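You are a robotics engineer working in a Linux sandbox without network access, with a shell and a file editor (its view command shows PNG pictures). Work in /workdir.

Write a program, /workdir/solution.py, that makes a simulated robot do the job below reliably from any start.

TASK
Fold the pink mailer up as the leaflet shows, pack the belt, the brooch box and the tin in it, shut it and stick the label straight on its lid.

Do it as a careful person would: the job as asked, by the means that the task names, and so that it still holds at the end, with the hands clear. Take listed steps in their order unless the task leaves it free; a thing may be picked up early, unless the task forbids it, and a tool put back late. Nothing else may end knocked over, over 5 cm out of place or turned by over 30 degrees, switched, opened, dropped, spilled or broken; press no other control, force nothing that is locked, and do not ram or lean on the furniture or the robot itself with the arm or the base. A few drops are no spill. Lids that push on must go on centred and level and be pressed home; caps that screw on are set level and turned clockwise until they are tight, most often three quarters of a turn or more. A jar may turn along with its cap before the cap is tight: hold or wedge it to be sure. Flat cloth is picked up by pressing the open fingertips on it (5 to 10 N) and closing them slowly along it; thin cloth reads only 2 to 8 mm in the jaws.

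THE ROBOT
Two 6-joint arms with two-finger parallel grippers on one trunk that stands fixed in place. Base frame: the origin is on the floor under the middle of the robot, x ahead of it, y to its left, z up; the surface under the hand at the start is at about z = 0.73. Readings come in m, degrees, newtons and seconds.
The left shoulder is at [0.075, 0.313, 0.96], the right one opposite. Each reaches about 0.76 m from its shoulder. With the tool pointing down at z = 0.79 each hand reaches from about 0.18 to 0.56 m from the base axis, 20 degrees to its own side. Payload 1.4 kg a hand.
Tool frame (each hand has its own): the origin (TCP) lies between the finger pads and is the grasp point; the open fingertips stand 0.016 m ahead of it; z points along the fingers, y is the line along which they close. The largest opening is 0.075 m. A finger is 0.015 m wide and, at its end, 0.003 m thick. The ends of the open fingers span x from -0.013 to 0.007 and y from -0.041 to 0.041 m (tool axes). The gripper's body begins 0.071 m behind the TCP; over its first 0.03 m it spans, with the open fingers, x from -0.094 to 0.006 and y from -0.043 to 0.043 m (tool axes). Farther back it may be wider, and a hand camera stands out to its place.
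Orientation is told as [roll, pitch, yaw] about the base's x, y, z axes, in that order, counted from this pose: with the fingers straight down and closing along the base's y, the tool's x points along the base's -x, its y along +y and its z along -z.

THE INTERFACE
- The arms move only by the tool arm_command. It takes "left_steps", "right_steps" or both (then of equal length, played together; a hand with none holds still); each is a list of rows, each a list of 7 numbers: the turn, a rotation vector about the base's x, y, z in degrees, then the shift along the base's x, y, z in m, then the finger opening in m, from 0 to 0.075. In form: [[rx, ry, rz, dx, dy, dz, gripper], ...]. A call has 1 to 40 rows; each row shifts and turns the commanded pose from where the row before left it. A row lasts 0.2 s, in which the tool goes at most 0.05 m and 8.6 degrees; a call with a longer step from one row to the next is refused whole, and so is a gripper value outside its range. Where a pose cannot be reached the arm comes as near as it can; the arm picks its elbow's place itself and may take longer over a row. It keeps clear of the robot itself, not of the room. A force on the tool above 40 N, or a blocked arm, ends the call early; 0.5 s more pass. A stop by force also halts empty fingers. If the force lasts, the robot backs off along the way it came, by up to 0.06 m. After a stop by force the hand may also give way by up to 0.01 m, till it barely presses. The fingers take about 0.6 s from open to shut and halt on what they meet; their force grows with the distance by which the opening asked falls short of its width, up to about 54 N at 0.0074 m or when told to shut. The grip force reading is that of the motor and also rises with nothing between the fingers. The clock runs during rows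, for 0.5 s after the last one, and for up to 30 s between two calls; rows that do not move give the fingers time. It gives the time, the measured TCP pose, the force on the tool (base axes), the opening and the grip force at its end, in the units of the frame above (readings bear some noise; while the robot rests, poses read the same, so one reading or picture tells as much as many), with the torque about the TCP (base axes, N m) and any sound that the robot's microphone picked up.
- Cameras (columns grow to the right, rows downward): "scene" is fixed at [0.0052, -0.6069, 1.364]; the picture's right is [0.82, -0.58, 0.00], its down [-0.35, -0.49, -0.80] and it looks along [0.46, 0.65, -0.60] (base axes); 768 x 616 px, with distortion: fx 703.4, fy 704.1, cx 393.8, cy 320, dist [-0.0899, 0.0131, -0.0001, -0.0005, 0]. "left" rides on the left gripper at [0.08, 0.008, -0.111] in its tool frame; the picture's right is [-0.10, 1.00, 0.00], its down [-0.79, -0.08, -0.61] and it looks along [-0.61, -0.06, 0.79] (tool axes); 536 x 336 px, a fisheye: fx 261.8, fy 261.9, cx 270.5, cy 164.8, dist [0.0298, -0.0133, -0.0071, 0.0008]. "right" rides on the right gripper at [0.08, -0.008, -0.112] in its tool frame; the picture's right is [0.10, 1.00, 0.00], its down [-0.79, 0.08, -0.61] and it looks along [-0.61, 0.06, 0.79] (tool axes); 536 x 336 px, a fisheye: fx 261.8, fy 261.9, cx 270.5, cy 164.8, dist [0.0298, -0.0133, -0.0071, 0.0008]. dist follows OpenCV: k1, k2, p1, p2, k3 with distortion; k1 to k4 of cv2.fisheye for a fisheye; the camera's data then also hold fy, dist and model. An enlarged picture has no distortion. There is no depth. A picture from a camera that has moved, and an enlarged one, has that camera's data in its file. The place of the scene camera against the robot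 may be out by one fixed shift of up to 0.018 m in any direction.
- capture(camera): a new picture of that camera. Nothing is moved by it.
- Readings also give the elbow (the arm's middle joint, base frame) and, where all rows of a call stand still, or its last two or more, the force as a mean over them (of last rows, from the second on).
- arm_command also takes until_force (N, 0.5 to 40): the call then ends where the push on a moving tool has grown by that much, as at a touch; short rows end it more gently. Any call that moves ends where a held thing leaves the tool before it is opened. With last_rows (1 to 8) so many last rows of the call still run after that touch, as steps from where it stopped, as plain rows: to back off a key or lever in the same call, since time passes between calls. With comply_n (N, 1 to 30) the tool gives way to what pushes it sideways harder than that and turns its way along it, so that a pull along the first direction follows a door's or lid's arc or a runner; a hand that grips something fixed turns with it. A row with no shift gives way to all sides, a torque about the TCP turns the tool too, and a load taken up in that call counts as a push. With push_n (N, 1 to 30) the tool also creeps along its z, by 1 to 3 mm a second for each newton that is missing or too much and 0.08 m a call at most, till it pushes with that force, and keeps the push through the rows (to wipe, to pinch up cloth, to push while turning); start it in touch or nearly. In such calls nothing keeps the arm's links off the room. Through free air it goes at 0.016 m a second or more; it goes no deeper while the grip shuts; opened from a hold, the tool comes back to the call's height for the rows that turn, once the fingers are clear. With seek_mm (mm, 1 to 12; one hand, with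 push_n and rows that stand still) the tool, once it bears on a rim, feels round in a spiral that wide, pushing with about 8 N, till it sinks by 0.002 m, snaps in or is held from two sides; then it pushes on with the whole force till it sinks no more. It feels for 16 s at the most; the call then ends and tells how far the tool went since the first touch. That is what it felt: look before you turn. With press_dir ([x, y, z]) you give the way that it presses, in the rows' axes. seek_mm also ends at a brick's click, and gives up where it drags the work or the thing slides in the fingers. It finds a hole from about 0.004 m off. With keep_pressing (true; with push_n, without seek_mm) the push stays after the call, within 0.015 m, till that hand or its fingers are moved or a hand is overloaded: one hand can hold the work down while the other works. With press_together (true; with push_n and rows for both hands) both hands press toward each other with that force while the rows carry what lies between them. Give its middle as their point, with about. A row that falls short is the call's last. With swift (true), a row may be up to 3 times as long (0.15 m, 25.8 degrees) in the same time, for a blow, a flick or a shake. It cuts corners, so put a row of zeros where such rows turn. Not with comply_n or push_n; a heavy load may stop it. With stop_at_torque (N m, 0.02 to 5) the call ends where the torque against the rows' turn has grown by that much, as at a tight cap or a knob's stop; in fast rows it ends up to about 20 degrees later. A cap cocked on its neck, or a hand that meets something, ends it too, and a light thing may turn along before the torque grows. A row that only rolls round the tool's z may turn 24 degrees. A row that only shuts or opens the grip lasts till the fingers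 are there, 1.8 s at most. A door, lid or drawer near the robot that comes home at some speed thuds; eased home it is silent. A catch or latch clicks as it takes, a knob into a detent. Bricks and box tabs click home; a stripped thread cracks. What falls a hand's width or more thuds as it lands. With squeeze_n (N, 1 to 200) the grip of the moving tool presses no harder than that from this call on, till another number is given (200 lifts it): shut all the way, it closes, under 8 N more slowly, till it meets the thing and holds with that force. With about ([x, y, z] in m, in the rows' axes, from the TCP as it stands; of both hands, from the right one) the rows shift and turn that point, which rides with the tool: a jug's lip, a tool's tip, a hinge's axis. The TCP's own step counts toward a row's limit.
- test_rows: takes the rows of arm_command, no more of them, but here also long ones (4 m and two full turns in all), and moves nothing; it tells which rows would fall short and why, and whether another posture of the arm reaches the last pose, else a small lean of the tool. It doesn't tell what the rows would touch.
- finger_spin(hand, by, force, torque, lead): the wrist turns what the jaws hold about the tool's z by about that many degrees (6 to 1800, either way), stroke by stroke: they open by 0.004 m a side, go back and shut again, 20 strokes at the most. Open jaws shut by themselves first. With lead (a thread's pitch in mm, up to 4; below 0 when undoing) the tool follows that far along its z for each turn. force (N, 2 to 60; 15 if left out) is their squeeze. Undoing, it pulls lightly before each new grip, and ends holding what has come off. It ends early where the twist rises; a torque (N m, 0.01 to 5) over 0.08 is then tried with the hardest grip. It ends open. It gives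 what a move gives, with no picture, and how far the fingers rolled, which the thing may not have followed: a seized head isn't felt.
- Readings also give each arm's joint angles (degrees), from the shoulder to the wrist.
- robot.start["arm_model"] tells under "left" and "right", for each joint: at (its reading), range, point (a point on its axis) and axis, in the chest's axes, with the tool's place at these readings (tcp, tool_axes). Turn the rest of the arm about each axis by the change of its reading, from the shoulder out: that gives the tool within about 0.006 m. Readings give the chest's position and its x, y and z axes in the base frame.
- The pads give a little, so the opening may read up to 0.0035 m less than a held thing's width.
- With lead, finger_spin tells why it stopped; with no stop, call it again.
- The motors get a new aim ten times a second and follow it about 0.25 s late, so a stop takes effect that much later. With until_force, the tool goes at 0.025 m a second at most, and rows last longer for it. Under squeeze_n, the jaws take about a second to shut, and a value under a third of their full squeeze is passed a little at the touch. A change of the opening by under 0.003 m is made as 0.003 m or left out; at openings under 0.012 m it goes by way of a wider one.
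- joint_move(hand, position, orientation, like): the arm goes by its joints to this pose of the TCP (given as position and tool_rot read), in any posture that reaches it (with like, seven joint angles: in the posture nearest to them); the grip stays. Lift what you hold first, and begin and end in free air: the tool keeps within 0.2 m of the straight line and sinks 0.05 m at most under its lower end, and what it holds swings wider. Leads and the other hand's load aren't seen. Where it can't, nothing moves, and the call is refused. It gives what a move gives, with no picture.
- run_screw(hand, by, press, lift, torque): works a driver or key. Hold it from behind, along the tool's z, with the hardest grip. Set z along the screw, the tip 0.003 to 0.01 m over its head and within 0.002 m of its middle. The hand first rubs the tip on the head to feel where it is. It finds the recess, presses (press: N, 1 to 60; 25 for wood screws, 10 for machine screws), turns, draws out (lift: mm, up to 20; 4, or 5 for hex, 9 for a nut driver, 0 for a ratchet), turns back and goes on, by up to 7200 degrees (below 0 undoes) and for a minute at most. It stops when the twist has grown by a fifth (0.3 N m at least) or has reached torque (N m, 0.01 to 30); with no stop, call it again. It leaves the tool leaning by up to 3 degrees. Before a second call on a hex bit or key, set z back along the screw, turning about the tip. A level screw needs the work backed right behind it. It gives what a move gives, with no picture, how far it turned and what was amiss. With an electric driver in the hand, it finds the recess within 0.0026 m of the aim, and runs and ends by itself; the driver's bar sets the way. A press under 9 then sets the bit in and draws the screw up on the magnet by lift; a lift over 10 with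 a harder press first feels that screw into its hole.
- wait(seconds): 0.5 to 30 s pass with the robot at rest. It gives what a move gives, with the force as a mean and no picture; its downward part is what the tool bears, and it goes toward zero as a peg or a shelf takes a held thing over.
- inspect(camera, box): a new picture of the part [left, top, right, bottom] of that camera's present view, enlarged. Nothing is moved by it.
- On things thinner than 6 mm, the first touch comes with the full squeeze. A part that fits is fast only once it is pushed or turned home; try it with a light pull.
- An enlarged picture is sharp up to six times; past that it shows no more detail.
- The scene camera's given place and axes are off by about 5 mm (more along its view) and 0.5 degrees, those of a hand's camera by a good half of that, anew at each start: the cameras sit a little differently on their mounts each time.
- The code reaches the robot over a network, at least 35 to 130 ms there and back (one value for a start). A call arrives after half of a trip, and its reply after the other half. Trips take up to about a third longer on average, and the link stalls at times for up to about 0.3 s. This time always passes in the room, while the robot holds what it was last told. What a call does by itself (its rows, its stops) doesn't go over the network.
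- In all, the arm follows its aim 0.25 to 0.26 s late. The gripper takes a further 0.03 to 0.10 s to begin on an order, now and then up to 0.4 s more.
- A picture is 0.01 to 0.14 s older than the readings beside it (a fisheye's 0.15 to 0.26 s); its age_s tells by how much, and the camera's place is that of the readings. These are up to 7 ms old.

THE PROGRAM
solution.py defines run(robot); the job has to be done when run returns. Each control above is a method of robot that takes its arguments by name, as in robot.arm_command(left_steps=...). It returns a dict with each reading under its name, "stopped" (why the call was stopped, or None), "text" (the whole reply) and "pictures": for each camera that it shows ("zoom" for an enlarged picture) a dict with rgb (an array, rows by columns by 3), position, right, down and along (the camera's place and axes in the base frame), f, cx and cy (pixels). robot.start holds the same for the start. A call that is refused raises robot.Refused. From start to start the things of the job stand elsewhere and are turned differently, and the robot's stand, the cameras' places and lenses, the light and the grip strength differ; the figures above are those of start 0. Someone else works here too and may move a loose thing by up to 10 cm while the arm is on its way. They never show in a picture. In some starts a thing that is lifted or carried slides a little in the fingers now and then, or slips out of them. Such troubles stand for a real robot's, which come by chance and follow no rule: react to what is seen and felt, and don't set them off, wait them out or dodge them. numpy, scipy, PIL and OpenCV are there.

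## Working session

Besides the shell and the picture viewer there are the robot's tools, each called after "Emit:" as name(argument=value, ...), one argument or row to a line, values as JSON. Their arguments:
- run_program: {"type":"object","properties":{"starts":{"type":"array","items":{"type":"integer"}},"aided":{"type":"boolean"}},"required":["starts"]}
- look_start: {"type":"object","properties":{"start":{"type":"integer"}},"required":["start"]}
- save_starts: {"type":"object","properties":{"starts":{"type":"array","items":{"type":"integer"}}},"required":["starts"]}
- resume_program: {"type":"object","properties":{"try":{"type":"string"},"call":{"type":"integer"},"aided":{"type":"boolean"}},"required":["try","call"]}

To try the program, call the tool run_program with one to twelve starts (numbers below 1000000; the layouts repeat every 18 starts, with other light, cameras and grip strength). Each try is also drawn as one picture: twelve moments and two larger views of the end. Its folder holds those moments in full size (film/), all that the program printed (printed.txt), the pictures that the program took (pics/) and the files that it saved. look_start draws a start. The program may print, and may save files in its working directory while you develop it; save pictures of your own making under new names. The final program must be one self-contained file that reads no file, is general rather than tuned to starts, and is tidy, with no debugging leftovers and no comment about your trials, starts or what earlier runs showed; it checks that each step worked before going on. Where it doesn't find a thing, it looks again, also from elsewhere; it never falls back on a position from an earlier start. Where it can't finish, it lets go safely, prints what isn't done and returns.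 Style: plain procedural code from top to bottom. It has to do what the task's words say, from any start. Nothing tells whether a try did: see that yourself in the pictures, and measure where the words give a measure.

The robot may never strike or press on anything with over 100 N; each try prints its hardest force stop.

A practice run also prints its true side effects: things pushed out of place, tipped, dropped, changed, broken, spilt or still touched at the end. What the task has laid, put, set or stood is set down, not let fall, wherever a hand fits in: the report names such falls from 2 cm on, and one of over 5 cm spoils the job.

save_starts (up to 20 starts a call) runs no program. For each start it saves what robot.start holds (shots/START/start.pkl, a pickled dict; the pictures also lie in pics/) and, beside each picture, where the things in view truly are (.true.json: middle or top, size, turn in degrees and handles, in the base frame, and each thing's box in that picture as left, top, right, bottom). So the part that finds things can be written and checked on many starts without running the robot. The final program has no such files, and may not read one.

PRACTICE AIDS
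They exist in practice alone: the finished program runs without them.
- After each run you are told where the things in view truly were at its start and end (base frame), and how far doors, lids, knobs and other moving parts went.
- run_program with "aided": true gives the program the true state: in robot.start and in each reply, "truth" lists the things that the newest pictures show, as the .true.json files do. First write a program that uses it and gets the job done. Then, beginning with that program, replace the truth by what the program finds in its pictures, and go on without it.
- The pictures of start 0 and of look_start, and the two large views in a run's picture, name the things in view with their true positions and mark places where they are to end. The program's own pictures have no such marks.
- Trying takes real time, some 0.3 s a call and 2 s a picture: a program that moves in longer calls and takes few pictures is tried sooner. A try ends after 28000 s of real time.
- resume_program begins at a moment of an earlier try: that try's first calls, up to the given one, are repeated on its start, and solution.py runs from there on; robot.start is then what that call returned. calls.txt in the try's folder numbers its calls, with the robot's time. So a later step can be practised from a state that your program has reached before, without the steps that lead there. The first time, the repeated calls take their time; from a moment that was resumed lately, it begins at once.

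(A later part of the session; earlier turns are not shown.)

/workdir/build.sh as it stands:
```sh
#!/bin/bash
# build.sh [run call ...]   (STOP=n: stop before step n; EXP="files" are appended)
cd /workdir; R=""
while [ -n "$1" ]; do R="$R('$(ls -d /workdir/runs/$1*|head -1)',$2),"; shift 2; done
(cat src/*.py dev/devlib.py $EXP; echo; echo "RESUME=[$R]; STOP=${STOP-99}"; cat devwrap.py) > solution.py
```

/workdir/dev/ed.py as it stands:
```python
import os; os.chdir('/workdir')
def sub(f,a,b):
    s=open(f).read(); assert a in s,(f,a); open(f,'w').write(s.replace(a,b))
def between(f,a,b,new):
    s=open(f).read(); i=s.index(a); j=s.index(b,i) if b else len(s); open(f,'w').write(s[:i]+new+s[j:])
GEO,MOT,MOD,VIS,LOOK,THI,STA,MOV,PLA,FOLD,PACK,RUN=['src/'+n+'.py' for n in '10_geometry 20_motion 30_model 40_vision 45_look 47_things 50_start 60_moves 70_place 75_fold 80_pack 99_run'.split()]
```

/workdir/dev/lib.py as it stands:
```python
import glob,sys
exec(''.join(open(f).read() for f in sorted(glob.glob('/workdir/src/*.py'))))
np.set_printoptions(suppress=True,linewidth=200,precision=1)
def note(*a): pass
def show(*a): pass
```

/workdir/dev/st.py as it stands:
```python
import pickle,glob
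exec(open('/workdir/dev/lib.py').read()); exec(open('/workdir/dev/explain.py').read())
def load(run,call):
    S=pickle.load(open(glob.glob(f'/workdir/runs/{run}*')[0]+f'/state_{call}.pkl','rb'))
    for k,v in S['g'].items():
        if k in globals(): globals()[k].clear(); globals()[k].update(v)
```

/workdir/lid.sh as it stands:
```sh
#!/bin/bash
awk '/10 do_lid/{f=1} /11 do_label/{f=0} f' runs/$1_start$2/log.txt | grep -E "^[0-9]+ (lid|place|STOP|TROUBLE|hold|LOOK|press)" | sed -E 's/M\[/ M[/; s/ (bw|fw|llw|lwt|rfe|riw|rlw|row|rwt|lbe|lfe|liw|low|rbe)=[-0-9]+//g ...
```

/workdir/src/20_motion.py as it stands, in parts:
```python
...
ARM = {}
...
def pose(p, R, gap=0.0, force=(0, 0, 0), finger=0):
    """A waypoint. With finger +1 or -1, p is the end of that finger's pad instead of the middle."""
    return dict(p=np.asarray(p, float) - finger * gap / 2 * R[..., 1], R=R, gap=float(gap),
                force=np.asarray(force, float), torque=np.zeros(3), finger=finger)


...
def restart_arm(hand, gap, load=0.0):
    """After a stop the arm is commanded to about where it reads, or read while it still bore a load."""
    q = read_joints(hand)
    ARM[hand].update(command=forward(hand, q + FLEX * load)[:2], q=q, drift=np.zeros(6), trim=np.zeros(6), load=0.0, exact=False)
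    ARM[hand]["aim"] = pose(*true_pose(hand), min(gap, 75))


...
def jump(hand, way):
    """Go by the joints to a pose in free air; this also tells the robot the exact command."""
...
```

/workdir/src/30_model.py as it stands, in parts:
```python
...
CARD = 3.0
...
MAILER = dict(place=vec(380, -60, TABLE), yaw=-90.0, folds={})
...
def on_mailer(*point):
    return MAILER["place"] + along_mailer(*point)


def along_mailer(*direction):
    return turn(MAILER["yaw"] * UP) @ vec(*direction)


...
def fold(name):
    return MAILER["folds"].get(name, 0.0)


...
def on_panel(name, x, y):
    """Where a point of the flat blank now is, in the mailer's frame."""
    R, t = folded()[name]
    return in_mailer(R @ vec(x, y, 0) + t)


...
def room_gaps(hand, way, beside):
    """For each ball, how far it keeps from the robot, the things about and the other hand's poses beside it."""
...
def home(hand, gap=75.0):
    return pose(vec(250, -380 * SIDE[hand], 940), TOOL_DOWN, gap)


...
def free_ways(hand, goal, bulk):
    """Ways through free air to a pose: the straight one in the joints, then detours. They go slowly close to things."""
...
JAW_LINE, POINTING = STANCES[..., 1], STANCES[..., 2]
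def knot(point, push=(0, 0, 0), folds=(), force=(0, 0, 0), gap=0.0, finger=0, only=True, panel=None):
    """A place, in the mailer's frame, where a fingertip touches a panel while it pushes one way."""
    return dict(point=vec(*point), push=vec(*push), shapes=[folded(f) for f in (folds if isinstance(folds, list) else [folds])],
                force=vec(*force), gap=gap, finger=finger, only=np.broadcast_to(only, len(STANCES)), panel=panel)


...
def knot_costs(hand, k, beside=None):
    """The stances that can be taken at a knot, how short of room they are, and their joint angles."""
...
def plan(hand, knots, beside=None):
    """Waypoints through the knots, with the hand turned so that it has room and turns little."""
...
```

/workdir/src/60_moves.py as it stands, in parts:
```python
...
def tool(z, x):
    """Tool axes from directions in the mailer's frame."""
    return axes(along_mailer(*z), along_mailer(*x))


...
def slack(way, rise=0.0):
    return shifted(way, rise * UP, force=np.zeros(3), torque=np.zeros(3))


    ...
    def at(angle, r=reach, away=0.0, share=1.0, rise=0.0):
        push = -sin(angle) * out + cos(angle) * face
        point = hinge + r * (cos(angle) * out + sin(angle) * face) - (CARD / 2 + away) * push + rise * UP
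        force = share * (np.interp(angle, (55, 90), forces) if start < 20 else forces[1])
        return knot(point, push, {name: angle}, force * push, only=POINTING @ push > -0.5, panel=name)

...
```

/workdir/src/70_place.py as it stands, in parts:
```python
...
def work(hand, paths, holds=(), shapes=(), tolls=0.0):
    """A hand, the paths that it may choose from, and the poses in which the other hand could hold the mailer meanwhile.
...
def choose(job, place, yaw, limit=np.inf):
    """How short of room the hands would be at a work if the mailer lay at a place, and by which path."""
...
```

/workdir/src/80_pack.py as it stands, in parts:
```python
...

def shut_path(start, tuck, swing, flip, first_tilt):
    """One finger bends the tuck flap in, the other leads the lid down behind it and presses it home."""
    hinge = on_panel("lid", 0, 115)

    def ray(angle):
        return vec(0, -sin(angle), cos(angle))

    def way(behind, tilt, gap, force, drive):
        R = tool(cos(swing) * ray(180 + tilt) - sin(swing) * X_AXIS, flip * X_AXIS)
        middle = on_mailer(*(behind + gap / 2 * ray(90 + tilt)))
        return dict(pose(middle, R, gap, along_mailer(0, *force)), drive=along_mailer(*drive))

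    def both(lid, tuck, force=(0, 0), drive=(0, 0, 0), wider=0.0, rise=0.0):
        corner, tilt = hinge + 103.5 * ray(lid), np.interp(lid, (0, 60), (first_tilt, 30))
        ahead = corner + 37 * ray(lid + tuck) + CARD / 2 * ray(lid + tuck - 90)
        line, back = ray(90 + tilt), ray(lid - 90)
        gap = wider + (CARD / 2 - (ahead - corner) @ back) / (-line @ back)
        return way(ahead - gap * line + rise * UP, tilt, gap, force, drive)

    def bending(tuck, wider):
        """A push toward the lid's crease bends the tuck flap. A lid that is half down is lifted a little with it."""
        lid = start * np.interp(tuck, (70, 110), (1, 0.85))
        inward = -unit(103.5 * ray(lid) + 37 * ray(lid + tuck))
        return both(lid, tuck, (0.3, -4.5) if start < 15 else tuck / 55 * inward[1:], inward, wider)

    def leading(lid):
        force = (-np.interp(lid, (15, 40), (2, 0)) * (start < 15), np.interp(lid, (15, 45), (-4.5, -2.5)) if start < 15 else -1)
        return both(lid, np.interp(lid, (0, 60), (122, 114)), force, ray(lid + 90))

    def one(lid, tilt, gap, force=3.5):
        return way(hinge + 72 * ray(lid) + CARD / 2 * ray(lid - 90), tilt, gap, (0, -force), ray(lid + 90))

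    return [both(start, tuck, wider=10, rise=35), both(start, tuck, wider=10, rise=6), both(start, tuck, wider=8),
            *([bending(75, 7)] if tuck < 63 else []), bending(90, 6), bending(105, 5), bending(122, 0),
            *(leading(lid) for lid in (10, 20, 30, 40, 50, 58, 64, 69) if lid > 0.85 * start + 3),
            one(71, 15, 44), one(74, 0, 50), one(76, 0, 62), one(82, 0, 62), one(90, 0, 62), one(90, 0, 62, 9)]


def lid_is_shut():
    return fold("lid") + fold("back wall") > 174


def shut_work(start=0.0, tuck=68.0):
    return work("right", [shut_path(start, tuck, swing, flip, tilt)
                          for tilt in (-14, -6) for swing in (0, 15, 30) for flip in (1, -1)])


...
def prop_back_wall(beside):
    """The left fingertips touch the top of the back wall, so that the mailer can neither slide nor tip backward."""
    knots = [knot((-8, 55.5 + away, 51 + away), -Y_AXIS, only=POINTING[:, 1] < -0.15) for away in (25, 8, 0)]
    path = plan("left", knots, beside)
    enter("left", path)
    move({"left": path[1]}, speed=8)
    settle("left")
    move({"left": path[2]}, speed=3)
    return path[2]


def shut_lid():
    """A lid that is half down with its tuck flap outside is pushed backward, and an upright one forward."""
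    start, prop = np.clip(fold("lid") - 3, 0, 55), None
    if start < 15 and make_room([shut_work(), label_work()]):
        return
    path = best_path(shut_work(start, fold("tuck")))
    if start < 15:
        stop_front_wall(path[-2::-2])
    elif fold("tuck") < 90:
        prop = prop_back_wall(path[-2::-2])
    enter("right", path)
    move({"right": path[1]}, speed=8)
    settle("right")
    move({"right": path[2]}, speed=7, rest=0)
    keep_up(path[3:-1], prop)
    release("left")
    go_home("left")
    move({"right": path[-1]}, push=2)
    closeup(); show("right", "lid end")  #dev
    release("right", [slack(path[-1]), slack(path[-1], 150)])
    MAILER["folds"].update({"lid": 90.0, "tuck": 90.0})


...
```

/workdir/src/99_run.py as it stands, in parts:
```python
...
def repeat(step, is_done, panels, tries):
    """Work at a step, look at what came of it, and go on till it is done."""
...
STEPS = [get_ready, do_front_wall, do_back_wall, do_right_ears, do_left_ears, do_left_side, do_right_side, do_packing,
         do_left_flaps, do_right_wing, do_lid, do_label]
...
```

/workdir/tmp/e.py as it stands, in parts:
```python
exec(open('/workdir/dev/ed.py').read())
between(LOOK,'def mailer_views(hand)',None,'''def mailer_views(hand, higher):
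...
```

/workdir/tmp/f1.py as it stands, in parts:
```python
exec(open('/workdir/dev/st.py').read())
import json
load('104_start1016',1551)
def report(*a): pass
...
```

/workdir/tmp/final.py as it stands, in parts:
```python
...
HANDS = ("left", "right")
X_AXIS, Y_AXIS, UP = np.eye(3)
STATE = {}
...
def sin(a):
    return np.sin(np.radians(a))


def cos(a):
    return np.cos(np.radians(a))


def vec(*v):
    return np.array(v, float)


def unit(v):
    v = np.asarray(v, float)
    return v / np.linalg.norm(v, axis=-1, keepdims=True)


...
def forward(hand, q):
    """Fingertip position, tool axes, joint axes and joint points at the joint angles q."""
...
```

```bash
cd /workdir && python3 - <<'EOF'
exec(open('/workdir/dev/ed.py').read())
sub(PACK,'''    knots = [knot((-8, 55.5 + away, 51 + away), -Y_AXIS, only=POINTING[:, 1] < -0.15) for away in (25, 8, 0)]
    path = plan("left", knots, beside)
''','''    def at(x, away=0):
        return knot((x, 55.5 + away, 51 + away), -Y_AXIS, only=POINTING[:, 1] < -0.15)

    x = min((-8, -24, -40), key=lambda x: min(knot_costs("left", at(x), beside)[1], default=np.inf) - 4 * x)
    path = plan("left", [at(x, 20), at(x, 8), at(x)], beside)
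''')
EOF
cat > tmp/p1.py <<'EOF'
exec(open('/workdir/dev/st.py').read())
load('104_start1016',1551)
import time
def enter(h,p):
    for w in p: pass
    next(free_ways(h,p[0],0.0))
def move(*a,**k): pass
def settle(*a): pass
for place,yaw in (((421,-32),-96.4),((365,0),-75),((360,-15),-90),((441,-50),-80),((350,10),-100),((400,-25),-88),((340,-30),-105)):
    MAILER.update(place=vec(*place,730.6),yaw=yaw); MAILER['folds'].update(lid=55.,tuck=54.)
    t=time.time()
    try:
        c,path=choose(shut_work(52,54.),MAILER['place'],yaw); print(place,yaw,'right',c)
        w=prop_back_wall(path[-2::-2]); old=ARM['left']['aim']; ARM['left']['aim']=w
        next(free_ways('right',path[0],0.0)); print([round(float(room_gaps('right',x,[w]).min())) for x in path]); ARM['left']['aim']=old
    except Exception as e: print(place,yaw,repr(e))
EOF
python3 tmp/p1.py
cat > dev/e_retry.py <<'EOF'


def do_lid():
    STATE["reply"] = STATE["robot"].wait(seconds=0.5)
    for hand in HANDS:
        restart_arm(hand, 75); jump(hand, home(hand))
    MAILER.update(place=vec(421.4, -31.8, 730.6), yaw=-96.4); MAILER["folds"].update(lid=55.0, tuck=54.0)
    repeat(shut_lid, lid_is_shut, ["lid", "tuck"], 2)


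STEPS[10] = do_lid
EOF
grep -n -A8 "^def absorb" dev/devlib.py; grep -n -A10 "^def closeup" dev/devlib.py; sed -n '1582,1586p' runs/103_start1016/calls.txt
```

```text
(421, -32) -96.4 right 0.0
    0 p[-40.  79.  71.] tilt45 head-15 cam6 gap0 ik17 room69 +hands28 cardshort-7@[-26.   8. -42.]
    2 p[-40.  59.  51.] tilt45 head-15 cam-15 gap0 ik23 room69 +hands23 cardshort6@[-28.  10. -55.]
[43, 35, 34, 32, 31, 28, 27, 29, 36, 39, 42, 30, 21, 23, 24, 26, 27]
(365, 0) -75 right 0.0
    0 p[-8. 79. 71.] tilt45 head-45 cam-24 gap0 ik20 room71 +hands48 cardshort-24@[-52.  10. -55.]
    2 p[-8. 59. 51.] tilt45 head-45 cam-24 gap0 ik28 room71 +hands38 cardshort-3@[ 4.  2. -3.]
[65, 69, 71, 63, 53, 44, 41, 58, 68, 65, 60, 62, 34, 38, 42, 48, 53]
(360, -15) -90 right 0.0
    0 p[-8. 81. 71.] tilt66 head-15 cam-111 gap0 ik22 room69 +hands26 cardshort-22@[  -9.    0. -102.]
    2 p[-8. 61. 51.] tilt66 head-15 cam-111 gap0 ik22 room69 +hands20 cardshort1@[ -8.  14. -70.]
[35, 40, 41, 35, 28, 23, 18, 34, 50, 58, 60, 37, 15, 20, 23, 26, 31]
(441, -50) -80 right 0.0
    0 p[-8. 81. 71.] tilt66 head-15 cam-118 gap0 ik25 room68 +hands42 cardshort-20@[  -9.    0. -102.]
    2 p[-8. 61. 51.] tilt66 head-15 cam-118 gap0 ik26 room67 +hands33 cardshort-1@[  -9.    0. -102.]
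[79, 71, 70, 64, 58, 52, 47, 55, 66, 66, 61, 50, 30, 33, 34, 34, 37]
(350, 10) -100 right 0.0
   no stance at [-8.  55.5 51. ] of 1152
       p[-8. 58. 51.] tilt12 head-90 cam180 gap0 ik-0 room55 +hands-80 cardshort-1@[ -5.  -2. -10.]
       p[-8. 59. 51.] tilt34 head-105 cam25 gap0 ik-31 room56 +hands-83 cardshort-2@[-13.   2. -10.]
       p[-8. 59. 51.] tilt45 head-105 cam-126 gap0 ik-130 room56 +hands-69 cardshort-3@[ 4. -2. -3.]
       p[-8. 60. 51.] tilt56 head-135 cam106 gap0 ik-105 room55 +hands-77 cardshort2@[-13.   2. -10.]
       p[-8. 60. 51.] tilt66 head-150 cam-60 gap0 ik-158 room54 +hands-79 cardshort35@[  84.    0. -135.]
       p[-8. 60. 51.] tilt66 head-15 cam132 gap0 ik3 room71 +hands-7 cardshort10@[  84.    0. -135.]
    0 p[-40.  79.  71.] tilt45 head-15 cam-15 gap0 ik27 room73 +hands19 cardshort-10@[-28.  10. -55.]
    2 p[-40.  59.  51.] tilt45 head-15 cam-15 gap0 ik34 room73 +hands19 cardshort6@[-28.  10. -55.]
[15, 20, 22, 28, 22, 19, 16, 30, 45, 51, 57, 38, 21, 23, 27, 33, 35]
(400, -25) -88 right 0.0
    0 p[-8. 81. 71.] tilt66 head-15 cam-111 gap0 ik22 room68 +hands24 cardshort-22@[  -9.    0. -102.]
    2 p[-8. 61. 51.] tilt66 head-15 cam-111 gap0 ik23 room68 +hands18 cardshort1@[ -8.  14. -70.]
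[46, 40, 40, 35, 32, 26, 23, 32, 43, 49, 51, 32, 14, 18, 19, 22, 27]
(340, -30) -105 right 0.0
   no stance at [-8.  55.5 51. ] of 1152
       p[-8. 58. 51.] tilt12 head-90 cam-180 gap0 ik-15 room54 +hands-70 cardshort-1@[-13.  -2. -10.]
       p[-8. 59. 51.] tilt34 head-105 cam25 gap0 ik-53 room55 +hands-81 cardshort-2@[-13.   2. -10.]
       p[-8. 59. 51.] tilt45 head-105 cam-126 gap0 ik-152 room55 +hands-71 cardshort2@[  84.    0. -135.]
       p[-8. 60. 51.] tilt56 head-135 cam106 gap0 ik-128 room55 +hands-76 cardshort10@[  84.    0. -135.]
       p[-8. 60. 51.] tilt66 head-150 cam-60 gap0 ik-181 room54 +hands-67 cardshort45@[  84.    0. -135.]
       p[-8. 60. 51.] tilt66 head-15 cam132 gap0 ik5 room66 +hands-9 cardshort10@[  84.    0. -135.]
    0 p[-40.  80.  71.] tilt56 head-15 cam-41 gap0 ik13 room66 +hands22 cardshort-12@[ -4.  10. -55.]
    2 p[-40.  60.  51.] tilt45 head-15 cam-36 gap0 ik28 room67 +hands13 cardshort7@[-16.  10. -55.]
[15, 21, 22, 24, 17, 13, 14, 22, 39, 44, 49, 31, 14, 17, 20, 25, 23]
8:def absorb(r):
9-    for t in r.get('truth',[]) if isinstance(r,dict) else []:
10-        TRUTH[t['name'].replace('pink mailer ','').replace(' flap','')]=dict(t,n=globals()['WRAP'].n)
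11-def tstr():
12-    n=max([t['n'] for t in TRUTH.values()],default=0); T={k:t for k,t in TRUTH.items() if t['n']>=n-1}; s=''
13-    if 'pink mailer' in T:
14-        m=T['pink mailer']; s+=f"M{np.round(1000*vec(*m['centre'])).astype(int)} {m['yaw']:.0f} t{m['tilt']} "
15-    return s+' '.join(f"{''.join(w[0] for w in k.split())}={t['now']:.0f}" for k,t in sorted(T.items()) if 'now' in t and abs(t['now'])>0.5)
16-def show(h,tag='',finger=0):
29:def closeup(half=260): return zoom(on_mailer(0,20,50),half)
30-def centre(name):
31-    if name not in TRUTH: return np.zeros(3)
32-    c=1000*vec(*TRUTH[name]['centre'])
33-    if not T0: m=TRUTH['pink mailer']; o=1000*vec(*m['centre']); T0.update(o=o,d=(MAILER['place']-o)*(1,1,0)+(MAILER['place'][2]-730)*UP,y=MAILER['yaw']-m['yaw']); note('frame',T0['d'],T0['y'])
34-    return turn(T0['y']*UP)@(c-T0['o'])+T0['o']+T0['d']
35-def off_truth(name,t):
36-    n={'tray':'order tray'}.get(name,name)
37-    return 'no truth' if n not in TRUTH or 'foot' not in t else f"off {(t['foot']-centre(n))[:2]} {wrap(t['yaw']-TRUTH[n]['yaw']-T0['y'],90):.0f}"
38-def things(): note(*[f"{n}{in_mailer(centre(n)).round()} {TRUTH[n]['yaw']:.0f} t{TRUTH[n]['tilt']}" for n in GOODS if n in TRUTH])
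39-def lab(tag=''):
1582 2056.5 s capture
1583 2056.6 s test_rows
1584 2061.0 s arm_command
1585 2068.8 s test_rows
1586 2072.4 s arm_command
```

```bash
cd /workdir && STOP=11 EXP=dev/e_retry.py ./build.sh 104_start1016 1551 && tail -c 3000 solution.py | grep RESUME=
```

```text
RESUME=[('/workdir/runs/104_start1016',1551),]; STOP=11
```

Emit:
resume_program(
  try="103_start1016",
  call=1584,
  aided=true,
)

```text
start 1016: the program ran to its end; ended at 2248 s after 213 calls; force stops 1, the hardest at 40 N; side effects: none; picture: runs/105_start1016/film.png
truly, at the start (base frame, m): pink mailer middle [0.501, -0.044, 0.731], turned -52.0 degrees; belt middle [0.577, 0.314, 0.744], turned 40.0 degrees; pink mailer inside top [0.504, -0.042, 0.733], turned -52.0 degrees; brooch box middle [0.525, 0.375, 0.744], turned 44.0 degrees; tin middle [0.473, 0.436, 0.744], turned 40.0 degrees; label middle [0.479, -0.348, 0.805], turned -80.0 degrees; label feeder middle [0.523, -0.34, 0.767], turned -80.0 degrees; order tray middle [0.525, 0.375, 0.736], turned 40.0 degrees; pink mailer right front ear middle [0.501, -0.181, 0.731], turned to -0.0 degrees (shut 90.0, open 0.0); pink mailer front wall middle [0.434, -0.096, 0.731], turned to 0.0 degrees (shut 90.0, open 0.0)
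truly, at the end (base frame, m): pink mailer middle [0.422, -0.032, 0.731], turned -85.0 degrees; belt middle [0.444, 0.022, 0.741], turned 40.0 degrees; pink mailer inside top [0.426, -0.031, 0.733], turned -85.0 degrees; tin middle [0.4, -0.027, 0.741], turned 42.0 degrees; label middle [0.479, -0.348, 0.805], turned -80.0 degrees; label feeder middle [0.523, -0.34, 0.767], turned -80.0 degrees; pink mailer right lid wing middle [0.425, -0.108, 0.805], turned to 91.6 degrees (shut 90.0, open 0.0); pink mailer right wall top middle [0.429, -0.117, 0.793], turned to 89.0 degrees (shut 90.0, open 0.0); pink mailer right outer wall middle [0.429, -0.12, 0.762], turned to 89.6 degrees (shut 90.0, open 0.0); order tray middle [0.525, 0.375, 0.736], turned 40.0 degrees; pink mailer tuck flap middle [0.365, -0.036, 0.844], turned to 55.1 degrees (shut 90.0, open 0.0); pink mailer front wall middle [0.369, -0.036, 0.762], turned to 90.9 degrees (shut 90.0, open 0.0); pink mailer left wall top middle [0.416, 0.053, 0.793], turned to 87.9 degrees (shut 90.0, open 0.0); pink mailer lid middle [0.432, -0.031, 0.823], turned to 53.5 degrees (shut 90.0, open 0.0); pink mailer left lid wing middle [0.413, 0.044, 0.805], turned to 90.9 degrees (shut 90.0, open 0.0); pink mailer left outer wall middle [0.415, 0.057, 0.762], turned to 89.6 degrees (shut 90.0, open 0.0)
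truly, parts that move: pink mailer right front ear turns from 90 (shut) to 0 (open) degrees: -0 at the start, -8.4 to 160.5 on the way, 89.5 at the end; pink mailer front wall turns from 90 (shut) to 0 (open) degrees: 0 at the start, 0 to 139 on the way, 90.9 at the end; pink mailer left inner wall turns from 90 (shut) to 0 (open) degrees: 0 at the start, 0 to 106.1 on the way, 91.4 at the end; pink mailer left wall top turns from 90 (shut) to 0 (open) degrees: 0 at the start, -0.1 to 89.9 on the way, 87.9 at the end; pink mailer left outer wall turns from 90 (shut) to 0 (open) degrees: -0 at the start, -0.7 to 90.5 on the way, 89.6 at the end; pink mailer left back ear turns from 90 (shut) to 0 (open) degrees: 0 at the start, -6.8 to 158.1 on the way, 89.5 at the end; pink mailer left front ear turns from 90 (shut) to 0 (open) degrees: -0 at the start, -8.4 to 158.2 on the way, 89.5 at the end; pink mailer right outer wall turns from 90 (shut) to 0 (open) degrees: -0 at the start, -0.2 to 90.4 on the way, 89.6 at the end
Trouble: the arms cannot make a move: right hand would fall short: row 17 (row 17: joint 4 at its end (1 is at the shoulder); short by 0.005 m and 0.0 degrees; no clear posture reaches the last pose from here; it does with the tool turned by [0.0, -15.0, 0.0] degrees about the base axes)
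FAILED do_lid Failed('it did not work in several tries')
```

```bash
cd /workdir; sed -E 's/ (bw|fw|llw|lwt|rfe|riw|rlw|row|rwt|lbe|lfe|liw|low|rbe)=[-0-9]+//g; s/ +/ /g' runs/105_start1016/log.txt | cut -c1-130 | head -110; ls runs/105_start1016/pics | grep zoom | grep png | sort -n | tr '\n' ' '
```

```text
1551 ===== 10 do_lid t=1822 real=1061
1554 plan left 89.5
1566 settle left 3 [-0.6 -0.3 -0.7]
1582 settle right 3 [0.3 0.3 0.2]
1587 lid 48.1 lag -2.1 extra 0.0 r aim [ -0. -35. 116.7] is [ 0. -32.8 116.5] M[415 -24 731] -95 t0 l=53 t=72
1587 lid prop l aim [-40. 59.2 51. ] is [-40. 56.6 51.2] M[415 -24 731] -95 t0 l=53 t=72
1590 lid 48.5 lag -0.2 extra 0.0 r aim [ -0. -26. 114.] is [ 0.1 -26.3 112.7] M[415 -24 731] -94 t0 l=52 t=84
1590 lid prop l aim [-40. 59.2 51. ] is [-40.1 56.9 51.6] M[415 -24 731] -94 t0 l=52 t=84
1593 lid 48.5 lag 1.6 extra 0.0 r aim [ -0. -17. 111.8] is [ 1.8 -19.4 110.1] M[416 -25 731] -93 t0 l=51 t=95
1593 lid prop l aim [-40. 59.2 51. ] is [-40.1 57.1 51.8] M[416 -25 731] -93 t0 l=51 t=95
1596 lid 37.4 lag 2.1 extra 0.3 r aim [ -0. -10.7 107. ] is [ 3.8 -13.6 105.8] M[419 -26 731] -91 t0 l=50 t=110
1596 lid prop l aim [-40. 59.2 51. ] is [-40.3 58.1 52.8] M[419 -26 731] -91 t0 l=50 t=110
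1599 lid 40.0 lag -10.9 extra 0.6 r aim [ -0. -17.6 101.3] is [ 3.3 -26.5 94.6] M[420 -26 731] -91 t0 l=63 t=90
1599 lid prop l aim [-40. 59.2 51. ] is [-40.3 60.5 51. ] M[420 -26 731] -91 t0 l=63 t=90
1602 lid 40.0 lag -9.1 extra 0.0 r aim [ -0. -22.2 90.7] is [ 3.9 -29.5 84.5] M[420 -26 731] -91 t0 l=70 t=89
1602 lid prop l aim [-40. 59.2 51. ] is [-40.3 60.5 51.1] M[420 -26 731] -91 t0 l=70 t=89
1605 lid 42.9 lag -7.4 extra 0.0 r aim [ -0. -23.1 81.8] is [ 4.2 -30.2 77. ] M[420 -26 731] -91 t0 l=73 t=88
1605 lid prop l aim [-40. 59.2 51. ] is [-40.3 60.6 51.1] M[420 -26 731] -91 t0 l=73 t=88
1608 lid 46.2 lag -5.9 extra 0.0 r aim [ -0. -22.2 74.1] is [ 3.8 -29.8 70.7] M[421 -26 731] -91 t0 l=76 t=85
1608 lid prop l aim [-40. 59.2 51. ] is [-40.3 60.8 51.1] M[421 -26 731] -91 t0 l=76 t=85
1611 lid 42.5 lag -6.5 extra 0.0 r aim [ -0. -34.8 81.7] is [ 3.1 -35. 74.9] M[420 -26 731] -91 t0 l=77 t=69
1611 lid prop l aim [-40. 59.2 51. ] is [-40.2 60.9 51.2] M[420 -26 731] -91 t0 l=77 t=69
1614 lid 48.5 lag -6.1 extra 0.0 r aim [ -0. -39.8 83.8] is [ 2.2 -38.5 77.1] M[420 -26 731] -91 t0 l=79 t=69
1614 lid prop l aim [-40. 59.2 51. ] is [-40.2 60.9 51.2] M[420 -26 731] -91 t0 l=79 t=69
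1617 lid 62.2 lag -6.6 extra 0.0 r aim [ -0. -46.5 81.4] is [ 0.5 -44.3 74. ] M[420 -26 731] -91 t0 l=82 t=69
1617 lid prop l aim [-40. 59.2 51. ] is [-40.2 60.9 51.2] M[420 -26 731] -91 t0 l=82 t=69
1620 lid 62.2 lag -3.6 extra 0.0 r aim [ -0. -48.1 74. ] is [ 0. -44.6 69.8] M[420 -26 731] -91 t0 l=84 t=63
1620 lid prop l aim [-40. 59.2 51. ] is [-40.2 60.9 51.3] M[420 -26 731] -91 t0 l=84 t=63
1623 lid 62.2 lag 4.0 extra 0.0 r aim [ -0. -49. 64.] is [ 0.1 -44.9 68. ] M[420 -26 731] -91 t0 l=86 t=56
1623 lid prop l aim [-40. 59.2 51. ] is [-40.2 60.9 51.3] M[420 -26 731] -91 t0 l=86 t=56
1626 lid 62.2 lag 3.7 extra 0.9 r aim [ -0. -49. 64.] is [ -0. -44.9 67.7] M[420 -26 731] -91 t0 l=86 t=55
1626 lid prop l aim [-40. 59.2 51. ] is [-40.2 60.8 51.3] M[420 -26 731] -91 t0 l=86 t=55
1633 lid end r aim [ -0. -49. 64.] is [ -0.3 -44.8 67.5] M[420 -26 731] -91 t0 l=86 t=52
1634 TROUBLE the arms cannot make a move: right hand would fall short: row 17 (row 17: joint 4 at its end (1 is at the shoulder); 
1659 LOOK 6 c=0.96 moved 5.4,4.2,4.1 l:55 t:56 | err -1.3,-2.6,0.8 | M[419 -30 731] -91 t0 l=54 t=57
1659 saved
1659 plan left 41.7
1673 settle left 3 [ 1. -0.1 1.5]
1689 settle right 3 [ 0.4 -0.3 0.2]
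1694 lid 49.2 lag -2.7 extra 0.0 r aim [ 0. -35.2 116.3] is [ 0. -32. 117.] M[418 -30 731] -90 t0 l=53 t=73
1694 lid prop l aim [-40. 59.9 51. ] is [-39.7 58. 51.2] M[418 -30 731] -90 t0 l=53 t=73
1697 lid 49.2 lag 0.8 extra 0.0 r aim [ 0. -26.1 113.7] is [ 1.3 -27. 113.6] M[418 -30 731] -89 t0 l=52 t=83
1697 lid prop l aim [-40. 59.9 51. ] is [-39.7 57.6 52.8] M[418 -30 731] -89 t0 l=52 t=83
1700 lid 46.2 lag 0.9 extra 0.1 r aim [ 0. -17.1 111.5] is [ 3.2 -19. 109.4] M[420 -31 731] -87 t0 l=51 t=98
1700 lid prop l aim [-40. 59.9 51. ] is [-39.8 58.2 53.4] M[420 -31 731] -87 t0 l=51 t=98
1703 lid 38.1 lag 2.4 extra 0.3 r aim [ 0. -10.8 106.8] is [ 5.8 -14.5 104.5] M[422 -33 731] -85 t0 l=52 t=111
1703 lid prop l aim [-40. 59.9 51. ] is [-39.6 58.3 53.1] M[422 -33 731] -85 t0 l=52 t=111
1706 lid 38.5 lag -11.3 extra 0.7 r aim [ 0. -17.6 101.3] is [ 4.5 -27.5 94.8] M[425 -32 731] -85 t0 l=63 t=88
1706 lid prop l aim [-40. 59.9 51. ] is [-39.1 61.5 52.5] M[425 -32 731] -85 t0 l=63 t=88
1709 lid 41.4 lag -8.7 extra 0.0 r aim [ -0. -22.2 90.7] is [ 4.9 -30. 85.4] M[425 -32 731] -85 t0 l=69 t=87
1709 lid prop l aim [-40. 59.9 51. ] is [-39.1 61.5 52.6] M[425 -32 731] -85 t0 l=69 t=87
1712 lid 41.4 lag -8.9 extra 0.0 r aim [ 0. -23.1 81.8] is [ 4.5 -31.5 76. ] M[425 -32 731] -85 t0 l=74 t=86
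1712 lid prop l aim [-40. 59.9 51. ] is [-39.1 61.6 52.6] M[425 -32 731] -85 t0 l=74 t=86
1715 lid 44.8 lag -8.3 extra 0.0 r aim [ 0. -22.2 74.1] is [ 5.5 -30.9 68.6] M[425 -32 731] -85 t0 l=79 t=82
1715 lid prop l aim [-40. 59.9 51. ] is [-39.1 61.6 52.6] M[425 -32 731] -85 t0 l=79 t=82
1718 lid 44.8 lag -6.6 extra 0.0 r aim [ 0. -34.8 81.7] is [ 2.8 -36. 75.1] M[425 -32 731] -85 t0 l=77 t=69
1718 lid prop l aim [-40. 59.9 51. ] is [-39.1 61.6 52.6] M[425 -32 731] -85 t0 l=77 t=69
1721 lid 50.7 lag -5.9 extra 0.0 r aim [ -0. -39.8 83.8] is [ 2.3 -39.3 77.5] M[425 -32 731] -85 t0 l=79 t=69
1721 lid prop l aim [-40. 59.9 51. ] is [-39.1 61.6 52.7] M[425 -32 731] -85 t0 l=79 t=69
1724 lid 62.5 lag -5.7 extra 0.0 r aim [ -0. -46.5 81.4] is [ 0.2 -44.7 75.1] M[424 -32 731] -85 t0 l=81 t=69
1724 lid prop l aim [-40. 59.9 51. ] is [-39.1 61.6 52.7] M[424 -32 731] -85 t0 l=81 t=69
1727 lid 62.5 lag -4.1 extra 0.0 r aim [ 0. -48.1 74. ] is [ 0. -45.2 69.5] M[424 -32 731] -85 t0 l=85 t=61
1727 lid prop l aim [-40. 59.9 51. ] is [-39.1 61.6 52.7] M[424 -32 731] -85 t0 l=85 t=61
1730 lid 62.5 lag 3.2 extra 0.0 r aim [ 0. -49. 64.] is [ 0. -45.4 67.2] M[424 -32 731] -85 t0 l=86 t=53
1730 lid prop l aim [-40. 59.9 51. ] is [-39.1 61.6 52.7] M[424 -32 731] -85 t0 l=86 t=53
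1737 lid end r aim [ 0. -49. 64.] is [ 0.2 -44.8 66.9] M[424 -32 731] -85 t0 l=86 t=51
1764 LOOK 6 c=0.96 moved 2.0,3.5,5.2 l:55 t:54 | err -1.6,-2.0,-0.0 | M[422 -32 731] -85 t0 t=55
1764 saved
1764 EXC try: step()
 ~~~~^^
 File "solution.py", line 2975, in do_lid
 repeat(shut_lid, lid_is_shut, ["lid", "tuck"], 2)
 ~~~~~~^^^^^^^^^^^^^^^^^^^^^^^^^^^^^^^^^^^^^^^^^^^
 File "solution.py", line 2823, in repeat
 raise Failed("it did not work in several tries")
<run_path>.Failed: it did not work in several tries

1689_zoom.png 1692_zoom.png 1695_zoom.png 1698_zoom.png 1701_zoom.png 1704_zoom.png 1707_zoom.png 1710_zoom.png 1713_zoom.png 1716_zoom.png 1719_zoom.png 1722_zoom.png 1725_zoom.png 1728_zoom.png 1735_zoom.png 1761_zoom.png 1797_zoom.png 1800_zoom.png 1803_zoom.png 1806_zoom.png 1809_zoom.png 1812_zoom.png 1815_zoom.png 1818_zoom.png 1821_zoom.png 1824_zoom.png 1827_zoom.png 1830_zoom.png 1833_zoom.png 1840_zoom.png 1867_zoom.png 
```

```bash
cd /workdir && python3 - <<'EOF'
exec(open('/workdir/dev/ed.py').read())
between(PACK,'def shut_path(start, tuck, swing, flip, first_tilt):','def lid_is_shut():','''def shut_path(start, tuck, swing, flip, first_tilt):
    """One finger bends the tuck flap in, the other leads the lid down behind it and presses it home.

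    The spring of an upright lid holds it up between the fingers; with one that is half down the flap is pushed all the way.
    """
    upright = start < 15
    reach, x = (37, 0) if upright else (43, -22)
    hinge = on_panel("lid", x, 115)

    def ray(angle):
        return vec(0, -sin(angle), cos(angle))

    def way(behind, tilt, gap, force, drive):
        R = tool(cos(swing) * ray(180 + tilt) - sin(swing) * X_AXIS, flip * X_AXIS)
        middle = on_mailer(*(behind + gap / 2 * ray(90 + tilt)))
        return dict(pose(middle, R, gap, along_mailer(0, *force)), drive=along_mailer(*drive))

    def both(lid, tuck, force=(0, 0), drive=(0, 0, 0), wider=0.0, rise=0.0):
        corner, tilt = hinge + 103.5 * ray(lid), np.interp(lid, (0, 60), (first_tilt, 30))
        ahead = corner + reach * ray(lid + tuck) + CARD / 2 * ray(lid + tuck - 90)
        line, back = ray(90 + tilt), ray(lid - 90)
        gap = wider + (CARD / 2 - (ahead - corner) @ back) / (-line @ back)
        return way(ahead - gap * line + rise * UP, tilt, gap, force, drive)

    def bending(lid, tuck, wider):
        """A push toward the lid's crease bends the tuck flap and leaves the lid as it is."""
        inward = -unit(103.5 * ray(lid) + reach * ray(lid + tuck))
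        push = tuck / 50 * inward + 0.04 * (lid - start) * ray(lid + 90)
        return both(lid, tuck, (0.3, -4.5) if upright else push[1:], inward, wider)

    def leading(lid):
        if not upright:
            return bending(lid, np.interp(lid, (50, 69), (128, 118)), 3)
        force = (-np.interp(lid, (15, 40), (2, 0)), np.interp(lid, (15, 45), (-4.5, -2.5)))
        return both(lid, np.interp(lid, (0, 60), (122, 114)), force, ray(lid + 90))

    def one(lid, tilt, gap, force=3.5):
        return way(hinge + 72 * ray(lid) + CARD / 2 * ray(lid - 90), tilt, gap, (0, -force), ray(lid + 90))

    bends = ((90, 6), (105, 5), (122, 0)) if upright else ((78, 8), (92, 8), (105, 7), (117, 6), (128, 5))
    return [both(start, tuck, wider=10, rise=35), both(start, tuck, wider=10, rise=6), both(start, tuck, wider=8),
            *(bending(start, *bend) for bend in bends),
            *(leading(lid) for lid in (10, 20, 30, 40, 50, 58, 64, 69) if lid > start + 3),
            one(71, 15, 44), one(74, 0, 50), one(76, 0, 62), one(82, 0, 62), one(90, 0, 62), one(90, 0, 62, 9)]


''')
sub(PACK,'x = min((-8, -24, -40), key=lambda x: min(knot_costs("left", at(x), beside)[1], default=np.inf) - 4 * x)','x = min((-20, -32, -45), key=lambda x: min(knot_costs("left", at(x), beside)[1], default=np.inf) - 4 * x)')
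sub(PACK,'slack(path[-1], 150)','slack(path[-1], 115)')
EOF
python3 tmp/p1.py | grep -v "^       p"; STOP=11 EXP=dev/e_retry.py ./build.sh 104_start1016 1551
```

```text
(421, -32) -96.4 right 0.0
   no stance at [-20.   55.5  51. ] of 1152
    0 p[-45.  79.  71.] tilt56 head-15 cam11 gap0 ik9 room71 +hands19 cardshort-6@[-40.  10. -55.]
    2 p[-45.  59.  51.] tilt56 head-15 cam-15 gap0 ik17 room70 +hands17 cardshort8@[-14.   8. -42.]
[44, 32, 31, 27, 25, 24, 24, 25, 23, 23, 23, 23, 17, 17, 17, 17, 21]
(365, 0) -75 right 0.0
    0 p[-20.  79.  71.] tilt45 head-45 cam-24 gap0 ik20 room73 +hands42 cardshort-26@[-52.  10. -55.]
    2 p[-20.  59.  51.] tilt45 head-45 cam-24 gap0 ik28 room72 +hands31 cardshort-3@[ 4.  2. -3.]
[54, 56, 57, 56, 52, 49, 45, 42, 53, 51, 47, 56, 26, 31, 35, 41, 46]
(360, -15) -90 right 0.0
    0 p[-32.  80.  71.] tilt66 head-15 cam-99 gap0 ik22 room71 +hands25 cardshort-20@[ -4.  10. -55.]
    2 p[-32.  60.  51.] tilt66 head-15 cam-99 gap0 ik22 room71 +hands18 cardshort2@[ -4.  10. -55.]
[33, 33, 34, 36, 34, 31, 28, 27, 29, 28, 25, 36, 15, 18, 21, 25, 24]
(441, -50) -80 right 0.0
    0 p[-20.  81.  71.] tilt66 head-15 cam-118 gap0 ik25 room69 +hands29 cardshort-23@[ -4. -10. -55.]
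    2 p[-20.  61.  51.] tilt66 head-15 cam-118 gap0 ik25 room69 +hands22 cardshort-1@[  1.  -5. -30.]
[63, 58, 58, 50, 46, 43, 41, 39, 47, 49, 46, 39, 19, 22, 24, 25, 29]
(350, 10) -100 right 0.0
   no stance at [-20.   55.5  51. ] of 1152
   no stance at [-32.   55.5  51. ] of 1152
    0 p[-45.  80.  71.] tilt45 head-15 cam24 gap0 ik11 room75 +hands8 cardshort-6@[-30.   5. -30.]
    2 p[-45.  60.  51.] tilt45 head-15 cam24 gap0 ik11 room75 +hands7 cardshort10@[-20.   5. -30.]
[-1, 9, 12, 21, 21, 17, 15, 13, 29, 39, 43, 26, 3, 7, 11, 17, 18]
(400, -25) -88 right 0.0
    0 p[-32.  80.  71.] tilt66 head-15 cam-99 gap0 ik22 room70 +hands23 cardshort-20@[ -4.  10. -55.]
    2 p[-32.  60.  51.] tilt66 head-15 cam-99 gap0 ik22 room70 +hands18 cardshort2@[ -4.  10. -55.]
[41, 38, 39, 36, 32, 30, 29, 27, 28, 27, 24, 33, 16, 18, 20, 22, 22]
(340, -30) -105 right 0.0
   no stance at [-20.   55.5  51. ] of 1152
   no stance at [-32.   55.5  51. ] of 1152
    0 p[-45.  80.  71.] tilt66 head-15 cam40 gap0 ik11 room66 +hands12 cardshort-2@[-39.   8. -42.]
    2 p[-45.  60.  51.] tilt56 head-15 cam31 gap0 ik16 room69 +hands9 cardshort10@[-14.   8. -42.]
[9, 10, 11, 19, 17, 16, 15, 15, 26, 34, 38, 24, 7, 9, 12, 16, 23]
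```

```bash
cd /workdir && python3 - <<'EOF'
exec(open('/workdir/dev/ed.py').read())
sub(PACK,'''    elif fold("tuck") < 90:
        prop = prop_back_wall(path[-2::-2])
''','''    elif fold("lid") < 61:
        prop = prop_back_wall(path[-2::-2])
    else:
        path = [slack(path[-4], rise) for rise in (65, 35, 22)] + path[-4:]
''')
sub(PACK,'"""A lid that is half down with its tuck flap outside is pushed backward, and an upright one forward."""','"""The lid may be upright, or half down with its tuck flap outside, or only need pressing home."""')
EOF
STOP=11 EXP=dev/e_retry.py ./build.sh 104_start1016 1551
```

```text
(no output)
```

Emit:
resume_program(
  try="103_start1016",
  call=1584,
  aided=true,
)

```text
start 1016: the program ran to its end; ended at 2206 s after 134 calls; force stops 0; side effects: none; picture: runs/106_start1016/film.png
truly, at the start (base frame, m): pink mailer middle [0.501, -0.044, 0.731], turned -52.0 degrees; belt middle [0.577, 0.314, 0.744], turned 40.0 degrees; pink mailer inside top [0.504, -0.042, 0.733], turned -52.0 degrees; brooch box middle [0.525, 0.375, 0.744], turned 44.0 degrees; tin middle [0.473, 0.436, 0.744], turned 40.0 degrees; label middle [0.479, -0.348, 0.805], turned -80.0 degrees; label feeder middle [0.523, -0.34, 0.767], turned -80.0 degrees; order tray middle [0.525, 0.375, 0.736], turned 40.0 degrees; pink mailer right front ear middle [0.501, -0.181, 0.731], turned to -0.0 degrees (shut 90.0, open 0.0); pink mailer front wall middle [0.434, -0.096, 0.731], turned to 0.0 degrees (shut 90.0, open 0.0)
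truly, at the end (base frame, m): pink mailer middle [0.415, -0.025, 0.731], turned -94.0 degrees; belt middle [0.442, 0.022, 0.741], turned 34.0 degrees; tin middle [0.394, -0.017, 0.741], turned 34.0 degrees; label middle [0.479, -0.348, 0.805], turned -80.0 degrees; label feeder middle [0.523, -0.34, 0.767], turned -80.0 degrees; pink mailer right wall top middle [0.41, -0.11, 0.793], turned to 89.1 degrees (shut 90.0, open 0.0); pink mailer right lid wing middle [0.407, -0.101, 0.805], turned to 91.7 degrees (shut 90.0, open 0.0); pink mailer right outer wall middle [0.409, -0.114, 0.762], turned to 89.5 degrees (shut 90.0, open 0.0); order tray middle [0.525, 0.375, 0.736], turned 40.0 degrees; pink mailer tuck flap middle [0.361, -0.022, 0.839], turned to 69.3 degrees (shut 90.0, open 0.0); pink mailer left wall top middle [0.42, 0.06, 0.793], turned to 88.0 degrees (shut 90.0, open 0.0); pink mailer left lid wing middle [0.417, 0.051, 0.805], turned to 91.4 degrees (shut 90.0, open 0.0); pink mailer lid middle [0.426, -0.026, 0.823], turned to 53.4 degrees (shut 90.0, open 0.0); pink mailer front wall middle [0.361, -0.022, 0.762], turned to 90.7 degrees (shut 90.0, open 0.0); pink mailer left outer wall middle [0.421, 0.063, 0.762], turned to 89.5 degrees (shut 90.0, open 0.0); pink mailer left inner wall middle [0.42, 0.056, 0.763], turned to 91.3 degrees (shut 90.0, open 0.0)
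truly, parts that move: pink mailer right front ear turns from 90 (shut) to 0 (open) degrees: -0 at the start, -0 to -0 on the way, -0 at the end; pink mailer front wall turns from 90 (shut) to 0 (open) degrees: 0 at the start, 0 to 90.9 on the way, 90.7 at the end; pink mailer right wall top turns from 90 (shut) to 0 (open) degrees: 89.1 at the start, 89.1 to 89.1 on the way, 89.1 at the end; pink mailer right lid wing turns from 90 (shut) to 0 (open) degrees: 91.7 at the start, 91.7 to 91.7 on the way, 91.7 at the end; pink mailer right outer wall turns from 90 (shut) to 0 (open) degrees: 89.6 at the start, 89.5 to 89.6 on the way, 89.5 at the end; pink mailer right inner wall turns from 90 (shut) to 0 (open) degrees: 90.2 at the start, 90.2 to 90.2 on the way, 90.2 at the end; pink mailer tuck flap turns from 90 (shut) to 0 (open) degrees: 55.1 at the start, 55.1 to 77.2 on the way, 69.3 at the end; pink mailer left wall top turns from 90 (shut) to 0 (open) degrees: 88 at the start, 88 to 88 on the way, 88 at the end
Trouble: the arms cannot make a move: right hand would fall short: row 2 (row 2: the arm would meet the other arm; short by 0.004 m and 0.0 degrees; no clear posture reaches the last pose from here; it does with the tool turned by [0.0, -15.0, 1.0] degrees about the base axes)
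Trouble: the arms cannot make a move: right hand would fall short: row 1 (row 1: the arm would meet the other arm; short by 0.006 m and 0.0 degrees; no clear posture reaches the last pose from here; it does with the tool turned by [0.0, -15.0, 1.0] degrees about the base axes)
FAILED do_lid Failed('it did not work in several tries')
```

```bash
cd /workdir; sed -E 's/ (bw|fw|llw|lwt|rfe|riw|rlw|row|rwt|lbe|lfe|liw|low|rbe)=[-0-9]+//g; s/ +/ /g' runs/106_start1016/log.txt | grep -v "lid prop" | cut -c1-130 | head -70
```

```text
1551 ===== 10 do_lid t=1822 real=1
1554 plan left 195.0
1568 settle left 3 [-0.7 0.5 -2.1]
1584 settle right 3 [ 1.9 1.2 -0. ]
1587 TROUBLE the arms cannot make a move: right hand would fall short: row 2 (row 2: the arm would meet the other arm; short by 0.
1618 LOOK 6 c=0.97 moved 1.7,-1.7,1.1 l:54 t:55 | err -0.4,-2.1,0.8 | M[413 -25 731] -94 t0 l=53 t=55
1618 saved
1618 plan left 216.8
1632 settle left 3 [-1.3 -0.5 -1.6]
1648 settle right 3 [-0.7 -0.8 -2.7]
1653 lid 57.0 lag -2.9 extra 0.0 r aim [-22. -34.9 112.6] is [-21. -32.2 111.5] M[413 -25 731] -94 t0 l=53 t=77
1654 TROUBLE the arms cannot make a move: right hand would fall short: row 1 (row 1: the arm would meet the other arm; short by 0.
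1685 LOOK 6 c=0.97 moved -0.1,2.2,-0.0 l:54 t:69 | err -0.4,-1.9,0.8 | M[415 -25 731] -94 t0 l=53 t=69
1685 saved
1685 EXC try: step()
 ~~~~^^
 File "solution.py", line 2985, in do_lid
 repeat(shut_lid, lid_is_shut, ["lid", "tuck"], 2)
 ~~~~~~^^^^^^^^^^^^^^^^^^^^^^^^^^^^^^^^^^^^^^^^^^^
 File "solution.py", line 2833, in repeat
 raise Failed("it did not work in several tries")
<run_path>.Failed: it did not work in several tries
```

```bash
cd /workdir && python3 - <<'EOF'
exec(open('/workdir/dev/ed.py').read())
sub(PACK,'''    return work("right", [shut_path(start, tuck, swing, flip, tilt)
                          for tilt in (-14, -6) for swing in (0, 15, 30) for flip in (1, -1)])''','''    swings = (0, 15, 30) if start < 15 else (25, 12, 0)
    return work("right", [shut_path(start, tuck, swing, flip, tilt) for tilt in (-14, -6) for swing in swings for flip in (1, -1)])''')
sub(PACK,'(43, -22)','(43, -15)')
EOF
sed -i "s/print(place,yaw,'right',c)/print(place,yaw,'right',c,describe(path[4]))/" tmp/p1.py; python3 tmp/p1.py | grep -v -E "^       p|no stance"
```

```text
(421, -32) -96.4 right 0.0 p[-15. -27. 104.] tilt34 head139 cam11 gap58
    0 p[-20.  80.  71.] tilt56 head-15 cam139 gap0 ik15 room65 +hands30 cardshort-22@[ -4. -10. -55.]
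    2 p[-20.  59.  51.] tilt56 head-15 cam165 gap0 ik27 room65 +hands23 cardshort2@[  1.  -5. -30.]
[57, 55, 58, 47, 37, 30, 25, 23, 31, 33, 32, 46, 22, 22, 23, 26, 26]
(365, 0) -75 right 0.0 p[-15. -27. 104.] tilt34 head139 cam11 gap58
    0 p[-20.  80.  71.] tilt12 head-90 cam-29 gap0 ik13 room67 +hands34 cardshort-26@[ 4.  2. -3.]
    2 p[-20.  60.  51.] tilt12 head-90 cam-29 gap0 ik15 room68 +hands25 cardshort-2@[  4.   2. -10.]
[64, 64, 66, 51, 43, 36, 30, 25, 33, 34, 33, 56, 28, 34, 35, 30, 22]
(360, -15) -90 right 0.0 p[-15. -27. 104.] tilt34 head139 cam11 gap58
    0 p[-20.  80.  71.] tilt34 head-30 cam-30 gap0 ik22 room68 +hands35 cardshort-21@[-31.  14. -70.]
    2 p[-20.  60.  51.] tilt34 head-30 cam-30 gap0 ik30 room69 +hands22 cardshort-1@[-31.  14. -70.]
[62, 71, 74, 58, 50, 44, 40, 38, 48, 47, 43, 62, 23, 28, 26, 22, 19]
(441, -50) -80 right 0.0 p[-15. -27. 104.] tilt34 head139 cam11 gap58
    0 p[-20.  80.  71.] tilt45 head-15 cam-140 gap0 ik13 room64 +hands48 cardshort-24@[ 4. -2. -3.]
    2 p[-20.  60.  51.] tilt45 head-15 cam-140 gap0 ik33 room65 +hands35 cardshort-0@[  3.  -3. -19.]
[84, 79, 80, 62, 51, 44, 38, 35, 39, 40, 38, 66, 49, 49, 50, 47, 47]
(350, 10) -100 right 0.0 p[-15. -27. 104.] tilt34 head139 cam11 gap58
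    0 p[-20.  80.  71.] tilt23 head-30 cam-30 gap0 ik16 room66 +hands38 cardshort-25@[-55.  14. -70.]
    2 p[-20.  60.  51.] tilt23 head-30 cam-30 gap0 ik24 room68 +hands25 cardshort-1@[  4.   2. -10.]
[46, 49, 51, 41, 33, 29, 26, 25, 39, 43, 41, 51, 29, 34, 31, 27, 21]
(400, -25) -88 right 0.0 p[-15. -27. 104.] tilt34 head139 cam11 gap58
    0 p[-20.  80.  71.] tilt56 head-15 cam-134 gap0 ik33 room68 +hands55 cardshort-24@[ 4. -2. -3.]
    2 p[-20.  60.  51.] tilt56 head-15 cam-134 gap0 ik33 room68 +hands44 cardshort-0@[  3.  -3. -19.]
[91, 92, 93, 73, 63, 55, 48, 44, 49, 48, 45, 70, 62, 62, 61, 60, 60]
(340, -30) -105 right 0.0 p[-15. -27. 104.] tilt34 head139 cam11 gap58
    0 p[-20.  80.  71.] tilt56 head-15 cam-134 gap0 ik13 room61 +hands51 cardshort-24@[ 4. -2. -3.]
    2 p[-20.  60.  51.] tilt56 head-15 cam-134 gap0 ik24 room62 +hands48 cardshort-0@[  3.  -3. -19.]
[64, 62, 63, 61, 59, 57, 52, 48, 52, 51, 47, 63, 47, 48, 50, 54, 60]
```

```bash
cd /workdir && STOP=11 EXP=dev/e_retry.py ./build.sh 104_start1016 1551
```

```text
(no output)
```

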